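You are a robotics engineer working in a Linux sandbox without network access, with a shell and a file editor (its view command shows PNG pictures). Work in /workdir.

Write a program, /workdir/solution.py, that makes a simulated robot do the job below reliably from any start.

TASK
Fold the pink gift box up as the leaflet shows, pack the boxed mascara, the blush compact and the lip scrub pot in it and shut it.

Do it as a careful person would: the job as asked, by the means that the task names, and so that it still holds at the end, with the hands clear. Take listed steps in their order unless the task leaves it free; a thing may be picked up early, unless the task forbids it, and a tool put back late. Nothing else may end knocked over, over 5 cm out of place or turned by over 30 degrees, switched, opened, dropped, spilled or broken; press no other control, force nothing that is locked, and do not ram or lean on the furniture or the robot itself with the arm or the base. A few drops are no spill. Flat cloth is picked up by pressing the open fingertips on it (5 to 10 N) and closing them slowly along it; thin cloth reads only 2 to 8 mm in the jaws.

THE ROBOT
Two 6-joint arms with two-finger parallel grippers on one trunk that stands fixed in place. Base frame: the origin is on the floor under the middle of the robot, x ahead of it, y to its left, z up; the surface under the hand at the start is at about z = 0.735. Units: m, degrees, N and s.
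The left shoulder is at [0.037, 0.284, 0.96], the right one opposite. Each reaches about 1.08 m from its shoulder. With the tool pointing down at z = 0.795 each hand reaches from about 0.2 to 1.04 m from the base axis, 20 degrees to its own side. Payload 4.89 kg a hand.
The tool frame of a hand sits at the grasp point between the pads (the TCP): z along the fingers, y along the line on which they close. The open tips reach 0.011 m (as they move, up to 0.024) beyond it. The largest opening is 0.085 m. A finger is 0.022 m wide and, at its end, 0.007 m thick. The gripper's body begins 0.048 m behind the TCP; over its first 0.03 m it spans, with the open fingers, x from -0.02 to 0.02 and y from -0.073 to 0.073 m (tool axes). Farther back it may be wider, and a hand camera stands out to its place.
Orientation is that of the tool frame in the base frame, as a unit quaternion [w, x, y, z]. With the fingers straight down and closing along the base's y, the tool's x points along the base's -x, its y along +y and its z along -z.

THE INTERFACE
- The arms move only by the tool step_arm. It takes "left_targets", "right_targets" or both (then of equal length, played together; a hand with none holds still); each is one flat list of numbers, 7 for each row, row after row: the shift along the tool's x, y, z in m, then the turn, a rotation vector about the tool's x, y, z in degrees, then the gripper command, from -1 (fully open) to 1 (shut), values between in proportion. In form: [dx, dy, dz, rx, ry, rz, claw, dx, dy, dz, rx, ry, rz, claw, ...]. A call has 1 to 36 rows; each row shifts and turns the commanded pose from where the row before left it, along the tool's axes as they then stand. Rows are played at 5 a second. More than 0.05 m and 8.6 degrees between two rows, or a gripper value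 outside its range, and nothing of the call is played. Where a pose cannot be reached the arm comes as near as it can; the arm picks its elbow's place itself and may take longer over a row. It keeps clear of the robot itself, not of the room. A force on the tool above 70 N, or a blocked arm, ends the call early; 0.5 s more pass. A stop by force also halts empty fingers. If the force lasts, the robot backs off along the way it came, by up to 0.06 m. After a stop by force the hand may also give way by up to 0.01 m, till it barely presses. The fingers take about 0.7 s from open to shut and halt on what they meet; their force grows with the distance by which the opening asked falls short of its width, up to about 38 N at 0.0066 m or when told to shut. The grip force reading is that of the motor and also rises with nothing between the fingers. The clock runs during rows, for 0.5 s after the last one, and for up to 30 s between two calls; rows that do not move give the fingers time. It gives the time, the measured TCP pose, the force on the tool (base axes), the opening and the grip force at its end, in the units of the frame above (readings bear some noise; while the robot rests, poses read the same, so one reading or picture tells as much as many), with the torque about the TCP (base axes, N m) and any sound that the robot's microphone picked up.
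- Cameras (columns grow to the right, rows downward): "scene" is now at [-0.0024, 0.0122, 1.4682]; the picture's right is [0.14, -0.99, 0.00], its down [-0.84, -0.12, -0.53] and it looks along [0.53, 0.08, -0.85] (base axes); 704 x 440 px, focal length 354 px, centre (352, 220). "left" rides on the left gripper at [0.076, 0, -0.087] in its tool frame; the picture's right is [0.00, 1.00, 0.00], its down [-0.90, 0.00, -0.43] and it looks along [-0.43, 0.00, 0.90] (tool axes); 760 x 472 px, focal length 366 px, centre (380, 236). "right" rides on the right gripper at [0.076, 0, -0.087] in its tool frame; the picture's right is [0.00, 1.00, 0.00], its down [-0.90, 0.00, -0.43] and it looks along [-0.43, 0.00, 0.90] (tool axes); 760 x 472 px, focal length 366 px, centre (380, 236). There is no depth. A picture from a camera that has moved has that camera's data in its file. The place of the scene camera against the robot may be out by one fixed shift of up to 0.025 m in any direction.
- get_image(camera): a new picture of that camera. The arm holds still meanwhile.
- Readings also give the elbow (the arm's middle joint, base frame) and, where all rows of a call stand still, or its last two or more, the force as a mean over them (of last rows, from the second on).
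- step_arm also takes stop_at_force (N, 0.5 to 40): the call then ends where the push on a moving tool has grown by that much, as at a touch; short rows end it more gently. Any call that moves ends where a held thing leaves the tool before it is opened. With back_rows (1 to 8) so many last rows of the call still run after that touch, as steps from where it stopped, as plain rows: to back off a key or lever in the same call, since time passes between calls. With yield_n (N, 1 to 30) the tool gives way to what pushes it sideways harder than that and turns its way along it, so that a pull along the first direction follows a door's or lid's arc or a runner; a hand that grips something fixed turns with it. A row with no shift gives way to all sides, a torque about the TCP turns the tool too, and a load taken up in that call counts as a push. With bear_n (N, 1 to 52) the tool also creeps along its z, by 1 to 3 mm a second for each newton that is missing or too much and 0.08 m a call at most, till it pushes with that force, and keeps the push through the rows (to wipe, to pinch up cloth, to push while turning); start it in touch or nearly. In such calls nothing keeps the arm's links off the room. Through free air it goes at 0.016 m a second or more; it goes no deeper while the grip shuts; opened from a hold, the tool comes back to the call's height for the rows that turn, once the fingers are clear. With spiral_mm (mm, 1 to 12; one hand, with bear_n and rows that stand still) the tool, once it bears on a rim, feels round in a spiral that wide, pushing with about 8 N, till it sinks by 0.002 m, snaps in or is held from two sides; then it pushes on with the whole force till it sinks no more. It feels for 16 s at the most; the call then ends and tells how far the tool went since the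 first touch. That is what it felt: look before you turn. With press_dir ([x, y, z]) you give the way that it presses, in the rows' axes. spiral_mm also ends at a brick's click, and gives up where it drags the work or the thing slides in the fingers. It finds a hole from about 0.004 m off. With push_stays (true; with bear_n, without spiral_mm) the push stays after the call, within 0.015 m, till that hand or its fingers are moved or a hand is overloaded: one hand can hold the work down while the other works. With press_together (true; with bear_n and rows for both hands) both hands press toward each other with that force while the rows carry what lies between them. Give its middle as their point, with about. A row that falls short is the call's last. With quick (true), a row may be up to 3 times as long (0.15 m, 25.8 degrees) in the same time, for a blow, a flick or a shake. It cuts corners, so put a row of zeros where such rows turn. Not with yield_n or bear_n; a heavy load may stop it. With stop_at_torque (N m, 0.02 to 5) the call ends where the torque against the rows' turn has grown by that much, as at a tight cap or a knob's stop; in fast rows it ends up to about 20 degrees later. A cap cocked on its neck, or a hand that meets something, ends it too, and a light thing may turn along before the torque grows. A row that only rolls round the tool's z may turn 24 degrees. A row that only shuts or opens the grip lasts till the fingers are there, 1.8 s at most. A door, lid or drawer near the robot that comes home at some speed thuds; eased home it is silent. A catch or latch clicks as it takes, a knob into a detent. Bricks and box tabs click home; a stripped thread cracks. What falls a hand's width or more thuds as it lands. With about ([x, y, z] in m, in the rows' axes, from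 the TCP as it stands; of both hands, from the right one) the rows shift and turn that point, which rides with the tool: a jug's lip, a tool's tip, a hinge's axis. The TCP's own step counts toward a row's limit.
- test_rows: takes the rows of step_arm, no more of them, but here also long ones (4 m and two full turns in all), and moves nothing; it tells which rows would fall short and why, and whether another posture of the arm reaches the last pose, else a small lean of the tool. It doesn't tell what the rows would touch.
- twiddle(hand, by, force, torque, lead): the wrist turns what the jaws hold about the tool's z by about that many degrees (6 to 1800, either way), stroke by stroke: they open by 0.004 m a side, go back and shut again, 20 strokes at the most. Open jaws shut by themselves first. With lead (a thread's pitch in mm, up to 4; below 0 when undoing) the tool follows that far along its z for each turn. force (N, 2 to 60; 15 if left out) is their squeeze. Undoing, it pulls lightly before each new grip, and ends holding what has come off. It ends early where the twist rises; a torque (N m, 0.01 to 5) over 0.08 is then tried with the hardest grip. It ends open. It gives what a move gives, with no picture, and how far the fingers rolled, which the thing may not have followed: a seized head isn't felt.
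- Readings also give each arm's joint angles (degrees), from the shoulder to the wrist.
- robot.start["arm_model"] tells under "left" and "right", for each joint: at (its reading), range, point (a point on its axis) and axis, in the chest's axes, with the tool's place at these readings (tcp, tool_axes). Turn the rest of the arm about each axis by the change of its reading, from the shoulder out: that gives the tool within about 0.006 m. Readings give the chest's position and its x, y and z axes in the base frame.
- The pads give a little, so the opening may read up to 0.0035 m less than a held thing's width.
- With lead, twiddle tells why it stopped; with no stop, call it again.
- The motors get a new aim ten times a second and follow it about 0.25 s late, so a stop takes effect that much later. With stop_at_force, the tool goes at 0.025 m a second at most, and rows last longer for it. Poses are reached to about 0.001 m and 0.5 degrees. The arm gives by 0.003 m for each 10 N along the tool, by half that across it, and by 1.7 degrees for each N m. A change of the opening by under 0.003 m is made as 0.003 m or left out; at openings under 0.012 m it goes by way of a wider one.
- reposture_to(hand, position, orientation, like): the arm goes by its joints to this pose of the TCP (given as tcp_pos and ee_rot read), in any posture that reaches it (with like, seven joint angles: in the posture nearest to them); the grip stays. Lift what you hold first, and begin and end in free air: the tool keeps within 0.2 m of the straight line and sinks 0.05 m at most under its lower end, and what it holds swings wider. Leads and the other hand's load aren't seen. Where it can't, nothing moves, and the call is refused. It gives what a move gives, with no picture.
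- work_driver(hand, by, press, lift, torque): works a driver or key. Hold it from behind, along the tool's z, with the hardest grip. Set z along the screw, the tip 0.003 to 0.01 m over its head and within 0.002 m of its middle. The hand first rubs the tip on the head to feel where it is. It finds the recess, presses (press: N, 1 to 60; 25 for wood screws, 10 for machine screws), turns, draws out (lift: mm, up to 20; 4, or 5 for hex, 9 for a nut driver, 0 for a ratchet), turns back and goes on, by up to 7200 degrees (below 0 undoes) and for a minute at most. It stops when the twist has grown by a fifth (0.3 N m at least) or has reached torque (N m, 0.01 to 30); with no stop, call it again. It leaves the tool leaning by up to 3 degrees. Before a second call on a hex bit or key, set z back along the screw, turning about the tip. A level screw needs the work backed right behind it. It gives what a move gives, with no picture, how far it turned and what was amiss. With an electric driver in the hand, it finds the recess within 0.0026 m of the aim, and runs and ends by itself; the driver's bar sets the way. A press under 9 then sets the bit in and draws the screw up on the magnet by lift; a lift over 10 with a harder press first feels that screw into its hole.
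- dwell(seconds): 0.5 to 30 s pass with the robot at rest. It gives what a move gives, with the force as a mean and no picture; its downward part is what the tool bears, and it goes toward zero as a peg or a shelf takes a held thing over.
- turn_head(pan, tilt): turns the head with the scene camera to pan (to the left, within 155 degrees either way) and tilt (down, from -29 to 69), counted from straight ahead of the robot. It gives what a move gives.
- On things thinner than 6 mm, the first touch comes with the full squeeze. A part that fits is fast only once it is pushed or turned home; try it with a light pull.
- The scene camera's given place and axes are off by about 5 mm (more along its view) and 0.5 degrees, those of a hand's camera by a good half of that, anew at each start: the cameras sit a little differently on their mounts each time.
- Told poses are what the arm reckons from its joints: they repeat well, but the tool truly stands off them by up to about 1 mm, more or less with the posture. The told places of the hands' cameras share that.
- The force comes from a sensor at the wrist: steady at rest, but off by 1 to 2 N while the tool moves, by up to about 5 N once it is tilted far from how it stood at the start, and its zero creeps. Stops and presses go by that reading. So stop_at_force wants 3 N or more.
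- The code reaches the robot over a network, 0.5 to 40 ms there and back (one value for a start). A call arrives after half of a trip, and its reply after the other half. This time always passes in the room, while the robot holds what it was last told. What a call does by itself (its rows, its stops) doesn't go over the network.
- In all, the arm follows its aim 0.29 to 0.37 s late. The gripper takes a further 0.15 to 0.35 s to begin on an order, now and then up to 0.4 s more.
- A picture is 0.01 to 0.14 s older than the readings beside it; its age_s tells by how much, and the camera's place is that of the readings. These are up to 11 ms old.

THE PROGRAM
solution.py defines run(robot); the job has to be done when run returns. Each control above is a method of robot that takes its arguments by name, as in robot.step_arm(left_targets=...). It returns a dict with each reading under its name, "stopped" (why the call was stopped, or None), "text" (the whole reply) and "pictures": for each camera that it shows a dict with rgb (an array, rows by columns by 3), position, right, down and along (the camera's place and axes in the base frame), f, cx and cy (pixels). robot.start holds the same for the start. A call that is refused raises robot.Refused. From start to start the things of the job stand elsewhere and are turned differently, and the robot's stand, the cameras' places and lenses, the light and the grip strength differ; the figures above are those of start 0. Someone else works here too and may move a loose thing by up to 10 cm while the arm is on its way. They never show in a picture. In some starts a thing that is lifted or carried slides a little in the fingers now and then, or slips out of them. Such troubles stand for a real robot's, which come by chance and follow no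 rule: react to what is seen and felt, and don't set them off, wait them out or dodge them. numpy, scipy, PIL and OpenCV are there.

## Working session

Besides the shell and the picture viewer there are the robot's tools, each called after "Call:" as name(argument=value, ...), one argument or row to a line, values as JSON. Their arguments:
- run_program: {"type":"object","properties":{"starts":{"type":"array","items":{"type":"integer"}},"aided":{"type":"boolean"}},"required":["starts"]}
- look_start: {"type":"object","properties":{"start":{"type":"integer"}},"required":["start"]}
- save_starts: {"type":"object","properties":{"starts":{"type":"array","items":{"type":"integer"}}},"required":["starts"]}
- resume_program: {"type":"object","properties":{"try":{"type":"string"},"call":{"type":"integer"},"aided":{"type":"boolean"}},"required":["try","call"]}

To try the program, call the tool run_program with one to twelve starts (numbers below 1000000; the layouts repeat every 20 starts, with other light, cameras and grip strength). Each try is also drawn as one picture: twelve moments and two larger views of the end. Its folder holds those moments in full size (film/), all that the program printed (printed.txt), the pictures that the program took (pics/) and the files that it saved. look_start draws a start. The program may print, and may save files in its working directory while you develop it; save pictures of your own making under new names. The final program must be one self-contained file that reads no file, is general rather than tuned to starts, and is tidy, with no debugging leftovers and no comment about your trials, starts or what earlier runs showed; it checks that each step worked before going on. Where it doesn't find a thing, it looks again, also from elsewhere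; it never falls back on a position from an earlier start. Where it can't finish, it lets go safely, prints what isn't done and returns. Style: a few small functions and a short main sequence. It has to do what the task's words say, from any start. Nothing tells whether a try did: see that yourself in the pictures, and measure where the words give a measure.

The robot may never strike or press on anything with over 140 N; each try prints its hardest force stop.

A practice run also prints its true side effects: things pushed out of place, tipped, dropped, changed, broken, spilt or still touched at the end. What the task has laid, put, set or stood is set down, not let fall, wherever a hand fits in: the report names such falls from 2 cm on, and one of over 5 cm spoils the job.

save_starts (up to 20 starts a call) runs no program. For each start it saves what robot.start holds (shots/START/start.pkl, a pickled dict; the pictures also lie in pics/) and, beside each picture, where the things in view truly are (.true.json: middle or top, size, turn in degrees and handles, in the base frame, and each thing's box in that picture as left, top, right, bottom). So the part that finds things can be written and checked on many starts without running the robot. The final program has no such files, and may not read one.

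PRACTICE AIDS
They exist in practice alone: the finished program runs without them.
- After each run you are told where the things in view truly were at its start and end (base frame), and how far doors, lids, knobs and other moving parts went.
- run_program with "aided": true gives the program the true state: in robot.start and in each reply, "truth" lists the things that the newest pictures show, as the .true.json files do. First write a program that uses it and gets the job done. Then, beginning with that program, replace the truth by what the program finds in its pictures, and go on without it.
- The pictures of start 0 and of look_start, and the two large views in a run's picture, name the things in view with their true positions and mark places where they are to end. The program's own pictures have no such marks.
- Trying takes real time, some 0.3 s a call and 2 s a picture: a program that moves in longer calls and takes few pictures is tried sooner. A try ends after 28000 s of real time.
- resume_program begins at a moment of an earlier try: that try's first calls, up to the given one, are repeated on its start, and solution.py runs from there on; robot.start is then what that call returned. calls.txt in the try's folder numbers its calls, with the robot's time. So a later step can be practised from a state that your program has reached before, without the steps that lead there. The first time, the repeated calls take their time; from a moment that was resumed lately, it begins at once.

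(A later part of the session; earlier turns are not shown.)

```bash
cd /workdir && sed -n 1,520p solution.py
```

```text
"""Fold the pink gift box, pack the three cosmetics in it and shut it.

Units are metres, degrees and newtons. In the box's frame x runs to its right side, y to its lid
and z up from the table.
"""
import re
from collections import namedtuple
from contextlib import suppress
from copy import deepcopy
from itertools import cycle, permutations, product

import cv2
import numpy as np
from scipy.ndimage import map_coordinates
from scipy.optimize import least_squares
from scipy.spatial.transform import Rotation

TABLE = 0.735
CARD = 0.003
X, Y, Z = np.eye(3)


class Trouble(Exception):
    """A step did not go as it should."""


class Slipped(Trouble):
    """What the fingers held has left them."""


class OutOfReach(Trouble):
    """An arm came only as near to a pose as it could."""


# ---------------------------------------------------------------- geometry

def vec(*values):
    return np.array(values, float)


def cos_sin(angle):
    return np.cos(np.radians(angle)), np.sin(np.radians(angle))


def swing(start, toward, angle):
    """The unit vector that lies by angle from start toward a second, perpendicular one."""
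    c, s = cos_sin(angle)
    return c * start + s * toward


def rotation(axis, angle):
    return Rotation.from_rotvec(np.radians(angle) * axis).as_matrix()


def wrap(angle, period=360):
    return (angle + period / 2) % period - period / 2


class Frame:
    """A place and heading on the table."""

    def __init__(self, x=0.0, y=0.0, yaw=0.0):
        self.put(x, y, yaw)

    def put(self, x, y, yaw):
        self.pose, self.origin, self.axes = vec(x, y, wrap(yaw)), vec(x, y, TABLE), rotation(Z, yaw)

    def world(self, points):
        return np.asarray(points, float) @ self.axes.T + self.origin

    def local(self, points):
        return (np.asarray(points, float) - self.origin) @ self.axes


ROOM = Frame()


# ---------------------------------------------------------------- the blank

Panel = namedtuple("Panel", "parent hinge out length outline")


def panel(parent, hinge, out, outline):
    """A panel of the flat blank: a point on its crease, the way to its free edge and its corners."""
    hinge, outline = vec(*hinge, 0), np.pad(outline, ((0, 0), (0, 1)))
    return Panel(parent, hinge, out, np.max((outline - hinge) @ out), outline)


def band(half_width, y0, y1, end_half_width=None):
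    end = end_half_width or half_width
    return [(-half_width, y0), (half_width, y0), (end, y1), (-end, y1)]


def flank(name, s):
    """The side, ears and lid wing at one end of the box."""
    def ear(end):
        y0, y1 = np.sign(end) * vec(0.0633, abs(end) - 0.02)
        return panel(f"{name} side", (s * 0.109, y0), np.sign(end) * Y,
                     vec((0.0865, y0), (0.1317, y0), (0.1317, y1), (0.1215, end), (0.0865, end)) * (s, 1))
    side = vec((0.084, -0.0633), (0.1335, -0.0633), (0.1335, 0.0633), (0.084, 0.0633))
    wing = vec((0.0793, 0.1205), (0.095, 0.128), (0.1095, 0.1435), (0.1208, 0.168), (0.1208, 0.2173), (0.0793, 0.2314))
    tab = vec((0.029, -0.171), (0.062, -0.171), (0.06, -0.1735), (0.031, -0.1735))
    return {f"{name} side": panel("base", (s * 0.084, 0), s * X, side * (s, 1)),
            f"{name} front ear": ear(-0.1243),
            f"{name} back ear": ear(0.1196),
            f"{name} wing": panel("lid", (s * 0.0793, 0.19), s * X, wing * (s, 1)),
            f"{name} tab": panel("inner wall", (0, -0.171), -Y, tab * (s, 1))}


PANELS = {
    "base": panel(None, (0, 0.0666), -Y, band(0.084, -0.0666, 0.0666)),
    "front wall": panel("base", (0, -0.0666), -Y, band(0.0855, -0.0666, -0.1156)),
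    "wall top": panel("front wall", (0, -0.1156), -Y, band(0.0808, -0.1156, -0.1225)),
    "inner wall": panel("wall top", (0, -0.1225), -Y, band(0.0808, -0.1225, -0.171, 0.0795)),
    "back wall": panel("base", (0, 0.0666), Y, band(0.0855, 0.0666, 0.1155)),
    "lid": panel("back wall", (0, 0.1155), Y, band(0.0793, 0.1155, 0.239)),
    "flap": panel("lid", (0, 0.239), Y, band(0.0747, 0.239, 0.2792, 0.0637)),
    **flank("left", -1),
    **flank("right", 1),
}


SIZES = [len(part.outline) for part in PANELS.values()]
FIRST = np.cumsum([0] + SIZES[:-1])
OWNER = np.repeat(np.arange(len(PANELS)), SIZES)
NEXT = np.concatenate([first + np.roll(np.arange(size), -1) for first, size in zip(FIRST, SIZES)])


def cut_edges(name):
    """Which edges of a panel are cut card and not a crease."""
    outline = PANELS[name].outline
    creases = [part for other, part in PANELS.items() if name in (other, part.parent)]
    on_crease = np.array([abs((outline - part.hinge) @ part.out) < 1e-4 for part in creases])
    return ~np.any(on_crease & np.roll(on_crease, -1, axis=1), axis=0)


CUT = np.concatenate([cut_edges(name) for name in PANELS])


class Box(Frame):
    """What is known of the box: its place, the angle of each crease and which of them can spring."""

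    def __init__(self, x, y, yaw, angles=None):
        super().__init__(x, y, yaw)
        self.angles, self.loose = dict(angles or dict.fromkeys(PANELS, 0.0)), set()

    def expect(self, angles, loose=True):
        self.angles.update(angles)
        self.loose = self.loose | set(angles) if loose else self.loose - set(angles)

    def corners(self, eye, face=1):
        """The corners of all panels, each on the face that it turns to the eye (-1: away from it)."""
        placed, corners = {None: (self.axes, self.world(Z * CARD / 2))}, []
        for name, part in PANELS.items():
            axes, shift = placed[part.parent]
            folded = axes @ rotation(np.cross(part.out, Z), self.angles[name])
            shift = shift + (axes - folded) @ part.hinge
            placed[name] = folded, shift
            lift = Z * face * np.sign((eye - shift) @ folded[:, 2]) * CARD / 2
            corners.append((part.outline + lift) @ folded.T + shift)
        return np.concatenate(corners)

    def rim(self):
        """Points along all edges, in the box's frame."""
        corners = self.local(self.corners(self.world(Z)))
        return np.concatenate(np.linspace(corners, corners[NEXT], 6))


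# ---------------------------------------------------------------- seeing

class Camera:
    """What is learnt about a hand's camera: its mount's error and the colour it gives the table."""

    def __init__(self):
        self.mount, self.table_colour = np.zeros(6), None


class View:
    """One picture, with its colours counted from the table's."""

    def __init__(self, picture, camera):
        self.camera, self.focus, self.centre = camera, picture["f"], vec(picture["cx"], picture["cy"]) - 0.5
        self.told_eye = vec(*picture["position"])
        self.told_axes = np.column_stack([picture["right"], picture["down"], picture["along"]])
        rgb = cv2.GaussianBlur(picture["rgb"].astype(np.float32), (0, 0), 0.8) + 2
        if camera.table_colour is None:
            lit = rgb[rgb[..., 1] > 0.7 * np.median(rgb[..., 1])]
            camera.table_colour = np.median(lit / lit[:, 1:2], axis=0)
        red, green, blue = np.moveaxis(rgb / camera.table_colour, -1, 0)
        exposure = np.percentile(green, 75)
        self.light = (red + green + blue) / 3 / exposure
        self.pink = (red + blue - 2 * green) / exposure
        self.red, self.blue = np.log(red / green), np.log(blue / green)
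        rows, columns = np.indices(green.shape)
        self.past_fingers = rows < self.centre[1] + 0.08 * self.focus + 0.7 * abs(columns - self.centre[0])

    def place(self):
        mount = self.camera.mount
        return self.told_eye + self.told_axes @ mount[:3], self.told_axes @ rotation(mount[3:], 1)

    def pixels(self, points):
        eye, axes = self.place()
        seen = (points - eye) @ axes
        return self.centre + self.focus * seen[..., :2] / np.maximum(seen[..., 2:], 1e-6)

    def rays(self, pixels):
        return np.concatenate([(pixels - self.centre) / self.focus, np.ones_like(pixels[..., :1])], axis=-1)

    def sample(self, layer, pixels):
        return map_coordinates(layer, [pixels[..., 1], pixels[..., 0]], order=1, cval=np.nan)

    def lines(self, box):
        """The panels' edges as lines in the picture, positive on the panel's side."""
        eye, axes = self.place()
        corners = (box.corners(eye) - eye) @ axes
        lines = np.cross(corners, corners[NEXT])
        inward = np.sum(lines * np.add.reduceat(corners, FIRST)[OWNER], axis=1)
        return lines * (np.sign(inward) / np.hypot(lines[:, 0], lines[:, 1]))[:, None]

    def depths(self, box, pixels):
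        """How far away the nearest panel lies at each pixel; inf where there is none."""
        eye, axes = self.place()
        corners, rays = (box.corners(eye) - eye) @ axes, self.rays(pixels)
        normals = np.cross(corners[FIRST + 1] - corners[FIRST], corners[FIRST + 2] - corners[FIRST])
        within = np.minimum.reduceat(rays @ self.lines(box).T, FIRST, axis=-1) > 0
        return np.where(within, np.sum(normals * corners[FIRST], axis=1) / (rays @ normals.T), np.inf).min(axis=-1)


def outline_points(view, box):
    """Where the pink should end, against the room or a white cut edge: edge, pixel and outward direction."""
    eye, axes = view.place()
    front, back = box.corners(eye), box.corners(eye, -1)
    counts = np.ceil(np.linalg.norm(front[NEXT] - front, axis=1) / 0.003).astype(int)
    edge = np.repeat(np.arange(len(front)), counts)
    share = np.concatenate([(np.arange(n) + 0.5) / n for n in counts])[:, None]
    point, behind = (ends[edge] * (1 - share) + ends[NEXT[edge]] * share for ends in (front, back))
    pixel, out, depth = view.pixels(point), -view.lines(box)[edge, :2], (point - eye) @ axes[:, 2]
    inner, *outer = view.depths(box, np.array([pixel + gap * out for gap in (-3, 1, 4, 8)]))
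    white = CUT[edge] & (np.sum((view.pixels(behind) - pixel) * out, axis=1) > 2.5) & (outer[0] > depth + 0.002)
    keep = np.isfinite(view.sample(view.pink, pixel)) & (abs(inner - depth) < 0.02)
    keep &= white | np.all(np.isinf(outer), axis=0)
    return edge[keep], pixel[keep], out[keep]


def pink_edges(view, pixel, out, reach):
    """How far along out, within reach pixels, the pink ends at each point; nan where it does not."""
    steps = np.arange(-reach - 2, reach + 3)
    profile = view.sample(view.pink, pixel[:, None] + steps[:, None] * out[:, None])
    drop = np.nan_to_num(profile[:, :-2] - profile[:, 2:])
    best = np.argmax(drop[:, 1:-1] * np.exp(-(steps[2:-2] / reach) ** 2 / 2), axis=1) + 1
    before, peak, after = (drop[np.arange(len(best)), best + k] for k in (-1, 0, 1))
    offset = steps[best + 1] + (after - before) / np.maximum(2 * (2 * peak - before - after), 1e-6)
    least = 0.06 * np.clip(view.sample(view.light, pixel + offset[:, None] * out), 0.45, 1)
    return np.where((peak > least) & (peak >= before) & (peak >= after), offset, np.nan)


def fit_box(box, views, camera=None):
    """Fit the box's place, the loose creases and, if given, a camera's mount to the pink outline."""
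    loose = sorted(box.loose)
    start = np.r_[box.pose, [box.angles[name] for name in loose], camera.mount if camera else []]
    spread = np.r_[0.01, 0.01, 3, [6] * len(loose), [0.004] * 3 + [0.5] * 3 if camera else []]

    def adopt(change):
        values = start + change * spread
        box.put(*values[:3])
        box.angles.update(zip(loose, values[3:]))
        if camera:
            camera.mount = values[-6:]

    def misses(change, matches):
        adopt(change)
        off = np.concatenate([view.focus * np.sum(view.lines(box)[edge] * rays, axis=1)
                              for view, edge, rays in matches])
        return np.r_[np.sign(off) * np.sqrt(np.log1p((6 * off / reach) ** 2)), 2 * change]

    change = np.zeros(len(start))
    for reach in (24, 12, 6, 4):
        matches = []
        for view in views:
            edge, pixel, out = outline_points(view, box)
            offset = pink_edges(view, pixel, out, reach)
            found = np.isfinite(offset)
            matches.append((view, edge[found], view.rays((pixel + offset[:, None] * out)[found])))
        change = least_squares(misses, change, args=(matches,), xtol=1e-3, max_nfev=12).x
        adopt(change)


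def confirmed(view, box, reach=3):
    """For each expected outline point that no finger hides, whether the picture agrees."""
    _, pixel, out = outline_points(view, box)
    inner = pixel - 5 * out
    shown = (view.sample(view.light, inner) > 0.3) | (view.sample(view.pink, inner) > 0.1)
    shown &= view.sample(view.past_fingers, pixel) > 0
    return abs(pink_edges(view, pixel[shown], out[shown], 2 * reach)) < reach


def agreement(view, box):
    agrees = confirmed(view, box)
    return agrees.sum() / max(len(agrees), 40)


def support(view, box, reach=3):
    return np.sum(confirmed(view, box, reach) - 0.3)


def best_fit(box, view, unsure):
    """A copy of the box fitted to the view, from its expected shape or from the best of all angles of the unsure creases."""
    def variant(angles):
        other = deepcopy(box)
        other.angles.update(zip(unsure, angles))
        return other
    expected = vec(*[box.angles[name] for name in unsure])
    guesses = [variant(expected)]
    if unsure:
        scan = product(*[np.arange(-40 * name.endswith("ear"), 100, 2.5 * len(unsure)) for name in unsure])
        guesses.append(variant(max(scan, key=lambda angles: support(view, variant(angles), 5) - 0.08 * abs(angles - expected).sum())))
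    for guess in guesses:
        fit_box(guess, [view])
    return max(guesses, key=lambda guess: support(view, guess))


CELL = 0.002
PLAN = np.stack(np.meshgrid(np.arange(0.1, 0.8, CELL), np.arange(-0.6, 0.7, CELL), [TABLE], indexing="ij"), -1)[:, :, 0]


def from_above(views, evidence, height=0.0):
    """A plan of the table at a height, with the views' mean evidence; nan where none of them sees it."""
    layers = np.array([view.sample(np.where(view.past_fingers, evidence(view), np.nan), view.pixels(PLAN + Z * height))
                       for view in views])
    seen = np.isfinite(layers).sum(axis=0)
    return np.nansum(layers, axis=0) / np.where(seen, seen, np.nan)


def best_match(plan, kernels, radius, yaws, allowed=True):
    """The frame in which the weakest of the kernels answers best, and that answer."""
    steps = np.arange(-int(radius / CELL), int(radius / CELL) + 1) * CELL
    offsets = np.stack(np.meshgrid(steps, steps, [0], indexing="ij"), -1)[:, :, 0]
    plan, found = np.nan_to_num(plan).astype(np.float32), []
    for yaw in yaws:
        answer = np.min([cv2.filter2D(plan, -1, kernel.astype(np.float32), borderType=cv2.BORDER_CONSTANT)
                         for kernel in kernels(offsets @ rotation(Z, yaw))], axis=0)
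        answer = np.where(allowed, cv2.GaussianBlur(answer, (0, 0), 1.5), -np.inf)
        peak = np.unravel_index(np.argmax(answer), answer.shape)
        found.append((answer[peak], *PLAN[peak][:2], yaw))
    score, *place = max(found)
    return Frame(*place), score


def outside(points, half, corner=0.0):
    """How far points lie outside a rectangle of half-sizes half with rounded corners."""
    beyond = abs(points[..., :2]) - half + corner
    return np.linalg.norm(np.maximum(beyond, 0), axis=-1) + np.minimum(beyond.max(axis=-1), 0) - corner


def patch(half, corner, rim, sides=(X, -X, Y, -Y)):
    """Kernels that compare a shape's inside with the rim round each of its sides."""
    def kernels(points):
        distance, beyond = outside(points, half, corner), abs(points[..., :2]) - half
        inside, ring = distance < 0, (distance > 0.002) & (distance < rim)
        parts = [ring & (points @ side > 0) & (beyond @ abs(side[:2]) >= beyond.max(axis=-1)) for side in sides]
        return [inside / inside.sum() - part / part.sum() for part in parts]
    return kernels, np.hypot(*half) + rim


def pinkness(view):
    return np.where(view.pink > 0.2 * np.maximum(view.light, 0.3), 1.0, np.where(view.light > 0.35, -1.0, 0.0))


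def paleness(view):
    return np.where((view.blue - view.red < 0.35) & (view.light > 0.4), np.clip(view.blue - view.red, -0.1, 0.2), 0)


def search_box(box, view, yaws):
    """Put the box where its shape covers the most pink and the least table; tell the share that it covers."""
    steps = np.arange(-0.3, 0.3, CELL)
    grid = np.stack(np.meshgrid(steps, steps, [0], indexing="ij"), -1)[:, :, 0]
    shape = np.isfinite(view.depths(box, view.pixels(box.world(grid)))).astype(float)

    def kernels(points):
        cells = np.moveaxis((points[..., :2] - steps[0]) / CELL, -1, 0)
        return [map_coordinates(shape / shape.sum(), cells, order=0)]
    place, score = best_match(from_above([view], pinkness), kernels, 0.3, yaws)
    box.put(*place.pose)
    return score


class Surroundings:
    """What the box and the fingers have to keep clear of: the tray, the leaflet and the table's near edge."""

    def __init__(self, views):
        foot, leaflet = best_match(from_above(views, paleness), *patch(vec(0.02, LEAFLET[1]), 0, 0.03, [-X]), range(-40, 41, 2))
        self.leaflet = Frame(*foot.world(X * (LEAFLET[0] - 0.02))[:2], foot.pose[2])
        self.tray, tray = best_match(from_above(views, paleness, 0.014), *patch(TRAY, 0.015, 0.02), range(0, 180, 3),
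                                     outside(self.leaflet.local(PLAN), LEAFLET) > 0.075)
        if min(tray, leaflet) < 0.03:
            raise Trouble("the tray or the leaflet was not found")
        dark = from_above(views, lambda view: view.light < 0.45)[:, abs(PLAN[0, :, 1] - 0.15) < 0.25]
        floor = np.sum(dark > 0.5, axis=1) > np.sum(dark <= 0.5, axis=1)
        self.edge = PLAN[floor & (PLAN[:, 0, 0] < 0.4), 0, 0].max(initial=0.1)

    def clearance(self, points):
        return np.minimum(outside(self.tray.local(points), TRAY), outside(self.leaflet.local(points), LEAFLET))


TRAY, RIM, LEAFLET = vec(0.125, 0.08), 0.016, vec(0.097, 0.21)


def navy(view):
    return np.clip((view.blue - view.red - 0.1 - 0.08 * view.light) / 0.1, 0, 1)


def orange(view):
    return np.clip(np.minimum(view.red - 0.1, -2 * view.blue) / 0.12, 0, 1)


def white(view):
    cool = view.blue - view.red
    return np.clip(np.minimum(cool, 0.25) * np.minimum(view.light, 1.4) * (view.light > 0.6) * (cool < 0.32) - 0.1, 0, 1) * 8


Item = namedtuple("Item", "name half corner height colour least_score goal heading")

ITEMS = (Item("boxed mascara", vec(0.052, 0.01), 0, 0.020, navy, 0.42, (0, 0.038), 180),
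         Item("blush compact", vec(0.027, 0.027), 0.027, 0.019, orange, 0.25, (-0.025, -0.013), 270),
         Item("lip scrub pot", vec(0.0205, 0.0205), 0.0205, 0.021, white, 0.38, (0.038, -0.01), 180))


def find_item(item, view, allowed):
    """Where the view shows the item, or None."""
    plan = from_above([view], item.colour, 0.004 + 0.8 * item.height)
    allowed = allowed & (cv2.erode(np.isfinite(plan).astype(np.uint8), np.ones((23, 23))) > 0)
    yaws = [0] if item.corner else range(0, 180, 3)
    place, score = best_match(plan, *patch(item.half, item.corner, 0.012), yaws, allowed)
    return place if score > item.least_score else None


# ---------------------------------------------------------------- the hands

Stop = namedtuple("Stop", "tip axes opening", defaults=(None, 0.0))


def attitude(camera, *leans):
    """Fingers down with the camera toward a heading, then the wrist leant by (heading, angle) pairs."""
    axes = rotation(Z, camera) @ np.diag([1.0, -1, -1])
    for heading, angle in leans:
        axes = rotation(swing(Y, -X, heading), angle) @ axes
    return axes


UPRIGHT, FROM_FRONT, FROM_BACK = attitude(180), attitude(-90, (-90, 22)), attitude(90, (90, 22))


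def tip_depth(opening):
    """How far the fingertips reach beyond the TCP."""
    return np.sqrt(0.0575 ** 2 - (opening / 2 - 0.0057) ** 2) - 0.0337


def girth(axes, direction):
    """How far the shut fingertips stand out from their middle in a direction."""
    return abs(direction @ axes[:, :2]) @ vec(0.011, 0.0065)


def claw(opening):
    return float(np.clip(1 - 2 * opening / 0.085, -1, 1))


class Hand:
    """One arm, steered by the middle of its fingertips."""

    def __init__(self, robot, name):
        self.robot, self.name, self.camera, self.reading = robot, name, Camera(), robot.start
        self.base = vec(*robot.start["arm_model"][name]["point"][0][:2])
        self.opening, self.pressing, self.heard = min(self.read("gripper_width"), 0.085), False, ""
        self.sync()

    def read(self, what):
        return np.array(self.reading[f"{self.name}_{what}"])

    def measured(self):
        axes = Rotation.from_quat(np.roll(self.read("ee_rot"), -1)).as_matrix()
        return self.read("tcp_pos") + axes[:, 2] * tip_depth(self.opening), axes

    def sync(self):
        self.tip, self.axes = self.measured()

    def where(self, frame):
        return frame.local(self.measured()[0])

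    def force(self, frame):
        return self.read("contact_force") @ frame.axes

    def rows(self, frame, stops, step, turn):
        """The rows that lead through the stops, and the tip, axes and opening that they end in."""
        rows, tip, axes, opening = [], self.tip, self.axes, self.opening
        for stop in stops:
            shift, widen = frame.world(stop.tip) - tip, stop.opening - opening
            spin = np.zeros(3) if stop.axes is None else Rotation.from_matrix(axes.T @ frame.axes @ stop.axes).as_rotvec(True)
            count = int(np.ceil(max(1, np.linalg.norm(shift) / step, np.linalg.norm(spin) / turn, abs(widen) / 0.025)))
            for _ in range(count):
                tcp, old_axes = tip - axes[:, 2] * tip_depth(opening), axes
                tip, axes, opening = tip + shift / count, axes @ rotation(spin / count, 1), opening + widen / count
                rows.append([*(tip - axes[:, 2] * tip_depth(opening) - tcp) @ old_axes, *spin / count, claw(opening)])
        return rows, (tip, axes, opening)

    def play(self, rows, **options):
        """Play rows; tell whether they ended at a touch that was asked for."""
        for first in range(0, len(rows), 36):
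            targets = {f"{self.name}_targets": np.ravel(rows[first:first + 36]).tolist()}
            if self.take(self.robot.step_arm(**targets, **options)):
                return True
        return False

    def take(self, reply):
        self.reading, why = reply, reply["stopped"]
        self.heard += " ".join(re.findall("heard: (.*)", reply["text"]))
        if why or "out of reach" in reply["text"]:
            self.sync()
        if "out of reach" in reply["text"]:
            raise OutOfReach("a pose is out of reach")
        if why and "as much as was asked" not in why:
```

```bash
cd /workdir && sed -n 520,900p solution.py
```

```text
        if why and "as much as was asked" not in why:
            raise (Slipped if "left the tool" in why else Trouble)(why)
        return bool(why)

    def move(self, frame, *stops, step=0.035, turn=8, **options):
        rows, (self.tip, self.axes, self.opening) = self.rows(frame, stops, step, turn)
        return self.play(rows, **options)

    def shift(self, frame, by, **options):
        return self.move(frame, Stop(frame.local(self.tip) + by, None, self.opening), **options)

    def wait(self, seconds):
        self.take(self.robot.dwell(seconds=seconds))

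    def press(self, frame, direction, force, shifts=np.zeros((6, 3)), stay=True):
        """Push in a direction with a force, while shifting by the given steps."""
        into_tool = frame.axes.T @ self.axes
        rows = [[*shift @ into_tool, 0, 0, 0, claw(self.opening)] for shift in shifts]
        self.pressing = stay
        self.play(rows, bear_n=force, press_dir=(direction @ into_tool).tolist(), push_stays=stay)
        self.tip = self.measured()[0]

    def back_off(self, frame, by, step=0.008):
        """Leave what is being pressed and take the bearings anew in free air."""
        self.pressing = False
        self.shift(frame, by, step=step)
        self.sync()

    def rise(self, height=0.11):
        with suppress(OutOfReach):
            if self.pressing:
                self.back_off(ROOM, 0.022 * Z)
            if self.tip[2] < TABLE + height - 0.002:
                self.shift(ROOM, (TABLE + height - self.tip[2]) * Z)

    def grip(self, opening):
        """Bring the fingers to an opening where they are, and give them time to get there."""
        self.move(ROOM, *[Stop(ROOM.local(self.tip), None, opening)] * 5)

    def holds_card(self):
        return 0.001 < self.read("gripper_width") < 0.006

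    def let_go(self, opening):
        """Open the fingers and lift them out."""
        with suppress(Slipped):
            self.grip(opening)
        with suppress(Slipped):
            self.shift(ROOM, 0.045 * Z, step=0.012)
        self.sync()
        self.rise()

    def view(self):
        self.wait(0.5)
        self.sync()
        return View(self.robot.get_image(camera=self.name)["pictures"][self.name], self.camera)


def side_by_side(rows):
    """Both hands' rows as the arguments of one call; the hand with fewer rows waits at its end."""
    count = max(map(len, rows.values()))
    return {f"{hand.name}_targets": np.ravel(own + [[0] * 6 + own[-1][6:]] * (count - len(own))).tolist()
            for hand, own in rows.items()}


def move_together(frame, paths, **options):
    """Lead both hands through their stops in step, one row for each stop; tell whether they ended at a touch."""
    rows = {}
    for hand, stops in paths.items():
        rows[hand], (hand.tip, hand.axes, hand.opening) = hand.rows(frame, stops, 1, 90)
    reply = next(iter(paths)).robot.step_arm(**side_by_side(rows), **options)
    return any([hand.take(reply) for hand in paths])


def in_reach(frame, paths):
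    """Whether the hands can follow their paths together; the first stop of each only leads there."""
    rows = {hand: hand.rows(frame, path, 10, 360)[0] for hand, path in paths.items()}
    text = next(iter(paths)).robot.test_rows(**side_by_side(rows))["text"]
    return set(re.findall(r"\d+", " ".join(re.findall(r"fall short: row ([\d, ]+)", text)))) <= {"1"}


# ---------------------------------------------------------------- finding, placing and holding the box

SLIDE_LEFT, SLIDE_RIGHT = Stop(vec(0, 0.2, CARD), attitude(90, (90, 22), (0, 10))), Stop(vec(0, -0.005, CARD), FROM_FRONT)


def above(stop, height=0.11):
    return stop._replace(tip=vec(*stop.tip[:2], height))


def overview(hand, y, heading):
    """A picture from high up, taken in front of the shelf that hangs over the table."""
    low = Stop(vec(0.41, y, 0.25), attitude(heading))
    hand.move(ROOM, low, above(low, 0.42))
    view = hand.view()
    hand.move(ROOM, low)
    return view


class Job:
    """The two hands, the box and what stands round it."""

    def __init__(self, robot):
        self.robot, self.left, self.right = robot, Hand(robot, "left"), Hand(robot, "right")
        self.box, self.around, self.places, self.edge_error = Box(0.45, 0.2, 0), None, {}, 0.0

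    def other(self, hand):
        return self.right if hand is self.left else self.left

    def park(self, hand):
        hand.rise(0.16)
        aside = 0.32 if hand is self.left else -0.32
        hand.move(ROOM, Stop(vec(0.43, self.box.pose[1] + aside, 0.24), UPRIGHT))

    def repeat(self, what, attempt, tries=4):
        """Repeat an attempt until it tells of success, and back off after any trouble."""
        for _ in range(tries):
            try:
                if attempt():
                    return
            except Trouble as trouble:
                print(f"{what}: {trouble}")
                self.back_away()
        raise Trouble(f"{what} did not work")

    def back_away(self):
        """Let go of any pinched card and lift both hands."""
        for hand in (self.left, self.right):
            with suppress(Trouble, self.robot.Refused):
                if hand.holds_card():
                    hand.let_go(0.03)
        with suppress(Trouble, self.robot.Refused):
            self.lift_hands()

    def look(self, hand, stop, *unsure):
        """Update the box from the stop or from higher up; where it is not as expected, search the table for it."""
        box, other = self.box, self.other(hand)
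        for searches_left in (2, 1, 0):
            rocked = other.pressing and other.where(box)[1] > 0.12 and "back wall" in box.loose
            box.expect({"base": 6.0 * rocked}, rocked)
            for place in (stop, above(stop, 0.25)):
                with suppress(OutOfReach):
                    hand.move(box, place)
                view = hand.view()
                seen = best_fit(box, view, unsure)
                if agreement(view, seen) > 0.58:
                    box.put(*seen.pose)
                    box.angles.update(seen.angles)
                    return
            if searches_left:
                self.park(other)
                search_box(box, overview(hand, box.pose[1], 180), box.pose[2] + np.arange(-45, 46, 5))
        raise Trouble("the box is not to be seen as it should be")

    def shortfall(self, place, rim, tips):
        """By how much the card or the fingertips would come too near to other things or the table's edge."""
        rim, tips = Frame(*place).world(rim), Frame(*place).world(tips)
        return max(0, 0.02 - self.around.clearance(rim).min(), self.around.edge - 0.025 - rim[:, 0].min(),
                   0.04 - self.around.clearance(tips).min(), self.around.edge + 0.025 - tips[:, 0].min())

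    def clear_places(self, yaw, tips, leftmost):
        """Places with room for the fingertips and for the box to turn to the yaw; the clearest and nearest first."""
        pose, rim = self.box.pose, self.box.rim()
        yaws = np.linspace(pose[2], pose[2] + wrap(yaw - pose[2]), 1 + int(np.ceil(abs(wrap(yaw - pose[2])) / 10)))

        def cost(place):
            lack = max(self.shortfall((*place, turned), rim, tips) for turned in yaws) - 0.006 * (place == tuple(pose[:2]))
            return np.hypot(*place - pose[:2]) + 15 * max(lack, 0) if lack < 0.02 and place[1] < leftmost else np.inf
        places = [tuple(pose[:2])] + [(x, y) for x in np.arange(0.33, 0.6, 0.01) for y in np.arange(-0.06, leftmost, 0.02)]
        return [place for price, place in sorted((cost(place), place) for place in places) if price < np.inf]

    def room_for(self, paths):
        """The best place for the box at which the hands can follow their paths, or None if it lies there."""
        tips, too_near = [stop.tip for path in paths.values() for stop in path if stop.tip[2] < 0.06], {}
        yaw = self.box.pose[2]
        for x, y in self.clear_places(yaw, tips, 0.295):
            here = (x, y) == tuple(self.box.pose[:2])
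            spare = 0.004 if here else 0.009
            if x > too_near.get(y, 0) and in_reach(Frame(x - spare, y + spare, yaw), paths):
                return None if here else Frame(x, y, yaw)
            too_near[y] = max(x, too_near.get(y, 0))
        raise Trouble("there is no room to work on the box")

    def hold(self, hand, grip, force):
        hand.rise()
        hand.move(self.box, above(grip), above(grip, grip.tip[2] + 0.009))
        hand.press(self.box, -Z, force)
        if hand.where(self.box)[2] < grip.tip[2] - 0.008:
            raise Trouble("the box is not under the fingertip")

    def lift_hands(self):
        for hand in sorted((self.left, self.right), key=lambda hand: -hand.tip[2]):
            hand.rise()

    def bring(self, stops):
        """Lift the hands and bring them to their stops, first the one that makes way for the other."""
        def advance(hand):
            return (self.box.world(stops[hand].tip) - hand.tip)[1] * (1 if hand is self.right else -1)
        self.lift_hands()
        for hand in sorted(stops, key=advance):
            hand.move(self.box, stops[hand])

    def slide(self, goal, grips):
        """Press on the card with both hands and slide it to the goal; they go further, as the card lags."""
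        box, way = self.box, vec(*(goal.pose - self.box.pose)[:2], wrap(goal.pose[2] - self.box.pose[2]))
        self.bring({hand: above(grip) for hand, grip in grips.items()})
        for hand, grip in grips.items():
            self.hold(hand, grip, 10)
        length = np.hypot(*way[:2])
        lead = way * (*[1.1 + 0.003 / max(length, 0.003)] * 2, 1.1)
        count = min(int(max(length / 0.005, abs(way[2]) / 1.5)) + 2, 30)
        frames = [Frame(*box.pose + share * lead) for share in np.clip(np.arange(-2, count + 3) / count, 0, 1)]
        paths = {hand: [Stop(ROOM.local(frame.world(box.local(hand.tip))), frame.axes @ box.axes.T @ hand.axes) for frame in frames]
                 for hand in grips}
        box.put(*goal.pose)
        move_together(ROOM, paths, bear_n=10)
        self.lift_hands()

    def secure(self, holder, grip, path, force=35):
        """Have the box held at the grip, at a place where the other hand can follow the path, and seen by it."""
        worker = self.other(holder)
        for _ in range(7):
            held = holder.pressing and np.linalg.norm(holder.where(self.box) - grip.tip) < 0.012
            if not held:
                self.bring({holder: above(grip), worker: path[0]})
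            self.look(worker, path[0])
            goal = self.room_for({holder: [above(grip), grip], worker: path})
            if goal:
                self.slide(goal, {self.left: SLIDE_LEFT, self.right: SLIDE_RIGHT})
            elif held and np.linalg.norm(holder.where(self.box) - grip.tip) < 0.012:
                return
            else:
                self.hold(holder, grip, force)
        raise Trouble("the box could not be held in place")


def survey(job):
    """Find the blank, learn each camera's mount from it and map what stands round it."""
    for hand in (job.left, job.right):
        hand.move(ROOM, Stop(vec(0.41, hand.tip[1], hand.tip[2] - TABLE)))
    views = [overview(job.right, -0.19, 90), overview(job.right, -0.22, 180)]
    for y in (0.28, 0.1, 0.45):
        views.append(overview(job.left, y, 180))
        job.box.put(0.45, y, 0)
        if search_box(job.box, views[-1], range(0, 360, 5)) > 0.6:
            break
    else:
        raise Trouble("the flat box was not found")
    fit_box(job.box, views[-1:])
    for hand in (job.left, job.right):
        job.park(job.other(hand))
        views += calibrate(job, hand)
    job.around = Surroundings(views)
    job.places = {item.name: job.around.tray for item in ITEMS}


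def calibrate(job, hand):
    """Look at the flat blank from several sides and fit the camera's mount to all of these views."""
    for _ in range(3):
        centre, views = Frame(min(job.box.pose[0], 0.46), job.box.pose[1]), []
        for x, y, z, heading in ((0, -0.1, 0.22, 180), (0, -0.03, 0.19, 270), (0, 0.05, 0.13, 180), (0, 0.03, 0.19, 90), (0, 0, 0.26, 180)):
            hand.move(centre, Stop(vec(x, y, z), attitude(heading)))
            views.append(hand.view())
        fit_box(job.box, views, hand.camera)
        if min(agreement(view, job.box) for view in views) > 0.75:
            return views
        hand.camera.mount = np.zeros(6)
        search_box(job.box, views[-1], job.box.pose[2] + np.arange(-45, 46, 5))
    raise Trouble("the pictures of the flat box do not agree")


def turning_grips(job, goal):
    """Two small panels far apart, as the blank only turns with fingertips that press near its corners."""
    box, turn = job.box, wrap(goal.pose[2] - job.box.pose[2])
    spots = [part.outline.mean(axis=0) + Z * CARD for name, part in PANELS.items() if name.endswith(("ear", "wing"))]
    ends, unturn = (box, Frame(*goal.pose + (0, 0, 0.1 * turn))), rotation(Z, -box.pose[2] - turn / 2)

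    def roomy(left, right):
        on_table = min(left[0], right[0]) > job.around.edge + 0.02
        return on_table and left[1] - right[1] > 0.1 and np.linalg.norm(right[:2] - job.left.base) > 0.3
    for left, right in sorted(permutations(spots, 2), key=lambda pair: -np.linalg.norm(pair[0] - pair[1])):
        grips = {job.left: Stop(left, unturn @ FROM_BACK), job.right: Stop(right, unturn @ FROM_FRONT)}
        paths = {hand: [above(grip), grip, above(grip)] for hand, grip in grips.items()}
        if all(roomy(*end.world([left, right])) for end in ends) and all(in_reach(end, paths) for end in ends):
            return grips
    return None


def turn_step(job):
    """Turn the blank a little, or slide it to where it can be turned; tell whether its lid lies to the left."""
    box = job.box
    job.park(job.right)
    job.look(job.left, Stop(vec(0, 0.03, 0.24), box.axes.T @ UPRIGHT))
    yaw = wrap(box.pose[2] - 80) + 80
    if abs(yaw) < 3:
        return True
    turned = yaw - np.clip(yaw, -26, 26)
    for place in job.clear_places(turned, [0 * X], 0.435)[:12]:
        goal = Frame(*place, turned if place == tuple(box.pose[:2]) else yaw)
        grips = turning_grips(job, goal)
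        if grips:
            job.slide(goal, grips)
            return False
    raise Trouble("there is no room to turn the blank")


def turn_blank(job):
    job.repeat("turning the blank", lambda: turn_step(job), 20)


# ---------------------------------------------------------------- folding

ON_BASE, ON_BASE_ASIDE = Stop(vec(0, 0.02, CARD), FROM_BACK), Stop(vec(0, 0.048, CARD), attitude(180, (90, 35)))
ON_LID, ON_LID_ASIDE = Stop(vec(0, 0.2, CARD), FROM_BACK), Stop(vec(0, 0.2, CARD), attitude(180, (90, 25), (0, 8)))
ON_LID_FROM_FRONT = Stop(vec(0, 0.165, CARD), FROM_FRONT)
ON_WALL = Stop(vec(0, -0.066, 0.053), attitude(-90, (-90, 12)))

SEE_BASE, SEE_LID = Stop(vec(0, -0.09, 0.14), FROM_FRONT), Stop(vec(0, 0.07, 0.14), FROM_FRONT)
SEE_FRONT, SEE_FLAP = Stop(vec(0.01, -0.11, 0.16), UPRIGHT), Stop(vec(0.02, 0.3, 0.16), attitude(180, (90, 20)))
SEE_BOX = Stop(vec(0.02, 0.04, 0.22), UPRIGHT)


def pry(hand, box, hinge, out, length, axes, force):
    """Push on the edge of a flat panel and lift it by friction; tell how much further out it was felt than seen."""
    edge = hinge + out * (length + 0.0115)
    hand.move(box, Stop(edge + 0.1 * Z, axes), Stop(edge + 0.008 * Z))
    if not hand.move(box, Stop(edge - 0.003 * Z), step=0.0007, stop_at_force=3):
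        raise Trouble("the table was not felt beside the card")
    hand.shift(box, -0.004 * out - 0.0003 * Z, step=0.001)

    def on_edge():
        return np.linalg.norm(hand.where(box) - hinge - 0.0065 * out) > length - 0.008
    for _ in range(3):
        hand.press(box, -out, force, np.zeros((3, 3)))
        if hand.force(box) @ out > 0.65 * force or not on_edge():
            break
    error = (hand.where(box) - hinge) @ out - length - 0.0046 + 0.00012 * force
    for angle in range(0, 48, 12):
        if on_edge():
            arc = [length * swing(out, Z, angle + 3 * k) for k in range(5)]
            hand.press(box, -swing(out, Z, angle + 4), force, np.diff(arc, axis=0))
    hand.back_off(box, 0.025 * out, 0.006)
    hand.rise()
    return np.clip(error, -0.003, 0.003)


Fold = namedtuple("Fold", "approach lift deep push back")


def over_fold_path(part, axes, aside, radius, end, force=0):
    """The fingertip's way from under a raised edge to a deep fold, the push that it gives there and its way out."""
    scale, floor = part.length / 0.0495, girth(axes, Z) + 0.001

    def at(out, up, share=1):
        return Stop(part.hinge + part.out * out + Z * (floor + up) + aside * share, axes)

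    def on(angle):
        c, s = cos_sin(angle)
        return at(radius * c + 0.0015 * s + 0.0065, radius * s - 0.0015 * c + 0.0005)
    approach = [at(part.length + 0.02, 0.09, 0), at(part.length + 0.02, 0.03, 0), at(part.length + 0.016, 0, 0)]
    lift = [at(0.0125 + out * scale, up * scale, share) for out, up, share in
            ((0.043, 0.001, 0), (0.036, 0.012, 0), (0.025, 0.025, 0.5), (0.008, 0.03, 1), (0, 0.03, 1))]
    back = [on(angle) for angle in (end - 25, 105, 85, 70)] + [at(0.03, 0.04)]
    return Fold(approach, lift + [on(110), on(125)], [on(angle) for angle in np.linspace(125, end, 4)], force * swing(part.out, Z, 235), back)


def over_fold(hand, box, path):
    """Fold a panel far beyond upright and hold it there, so that it springs back to stand."""
    hand.move(box, *path.approach, step=0.02)
    hand.move(box, *path.lift, step=0.005)
    hand.move(box, *path.deep, step=0.002)
    force = np.linalg.norm(path.push)
    if force:
        hand.press(box, path.push / force, force)
    hand.wait(8)
    hand.move(box, *path.back, step=0.006)
    hand.rise()


def lift_edge(job, holder, grip, see, name, axes, path=()):
    """Pry a flat panel up far enough for a fingertip to get under its edge; a leaning finger and each new try push harder."""
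    box, worker, part = job.box, job.other(holder), PANELS[name]
```

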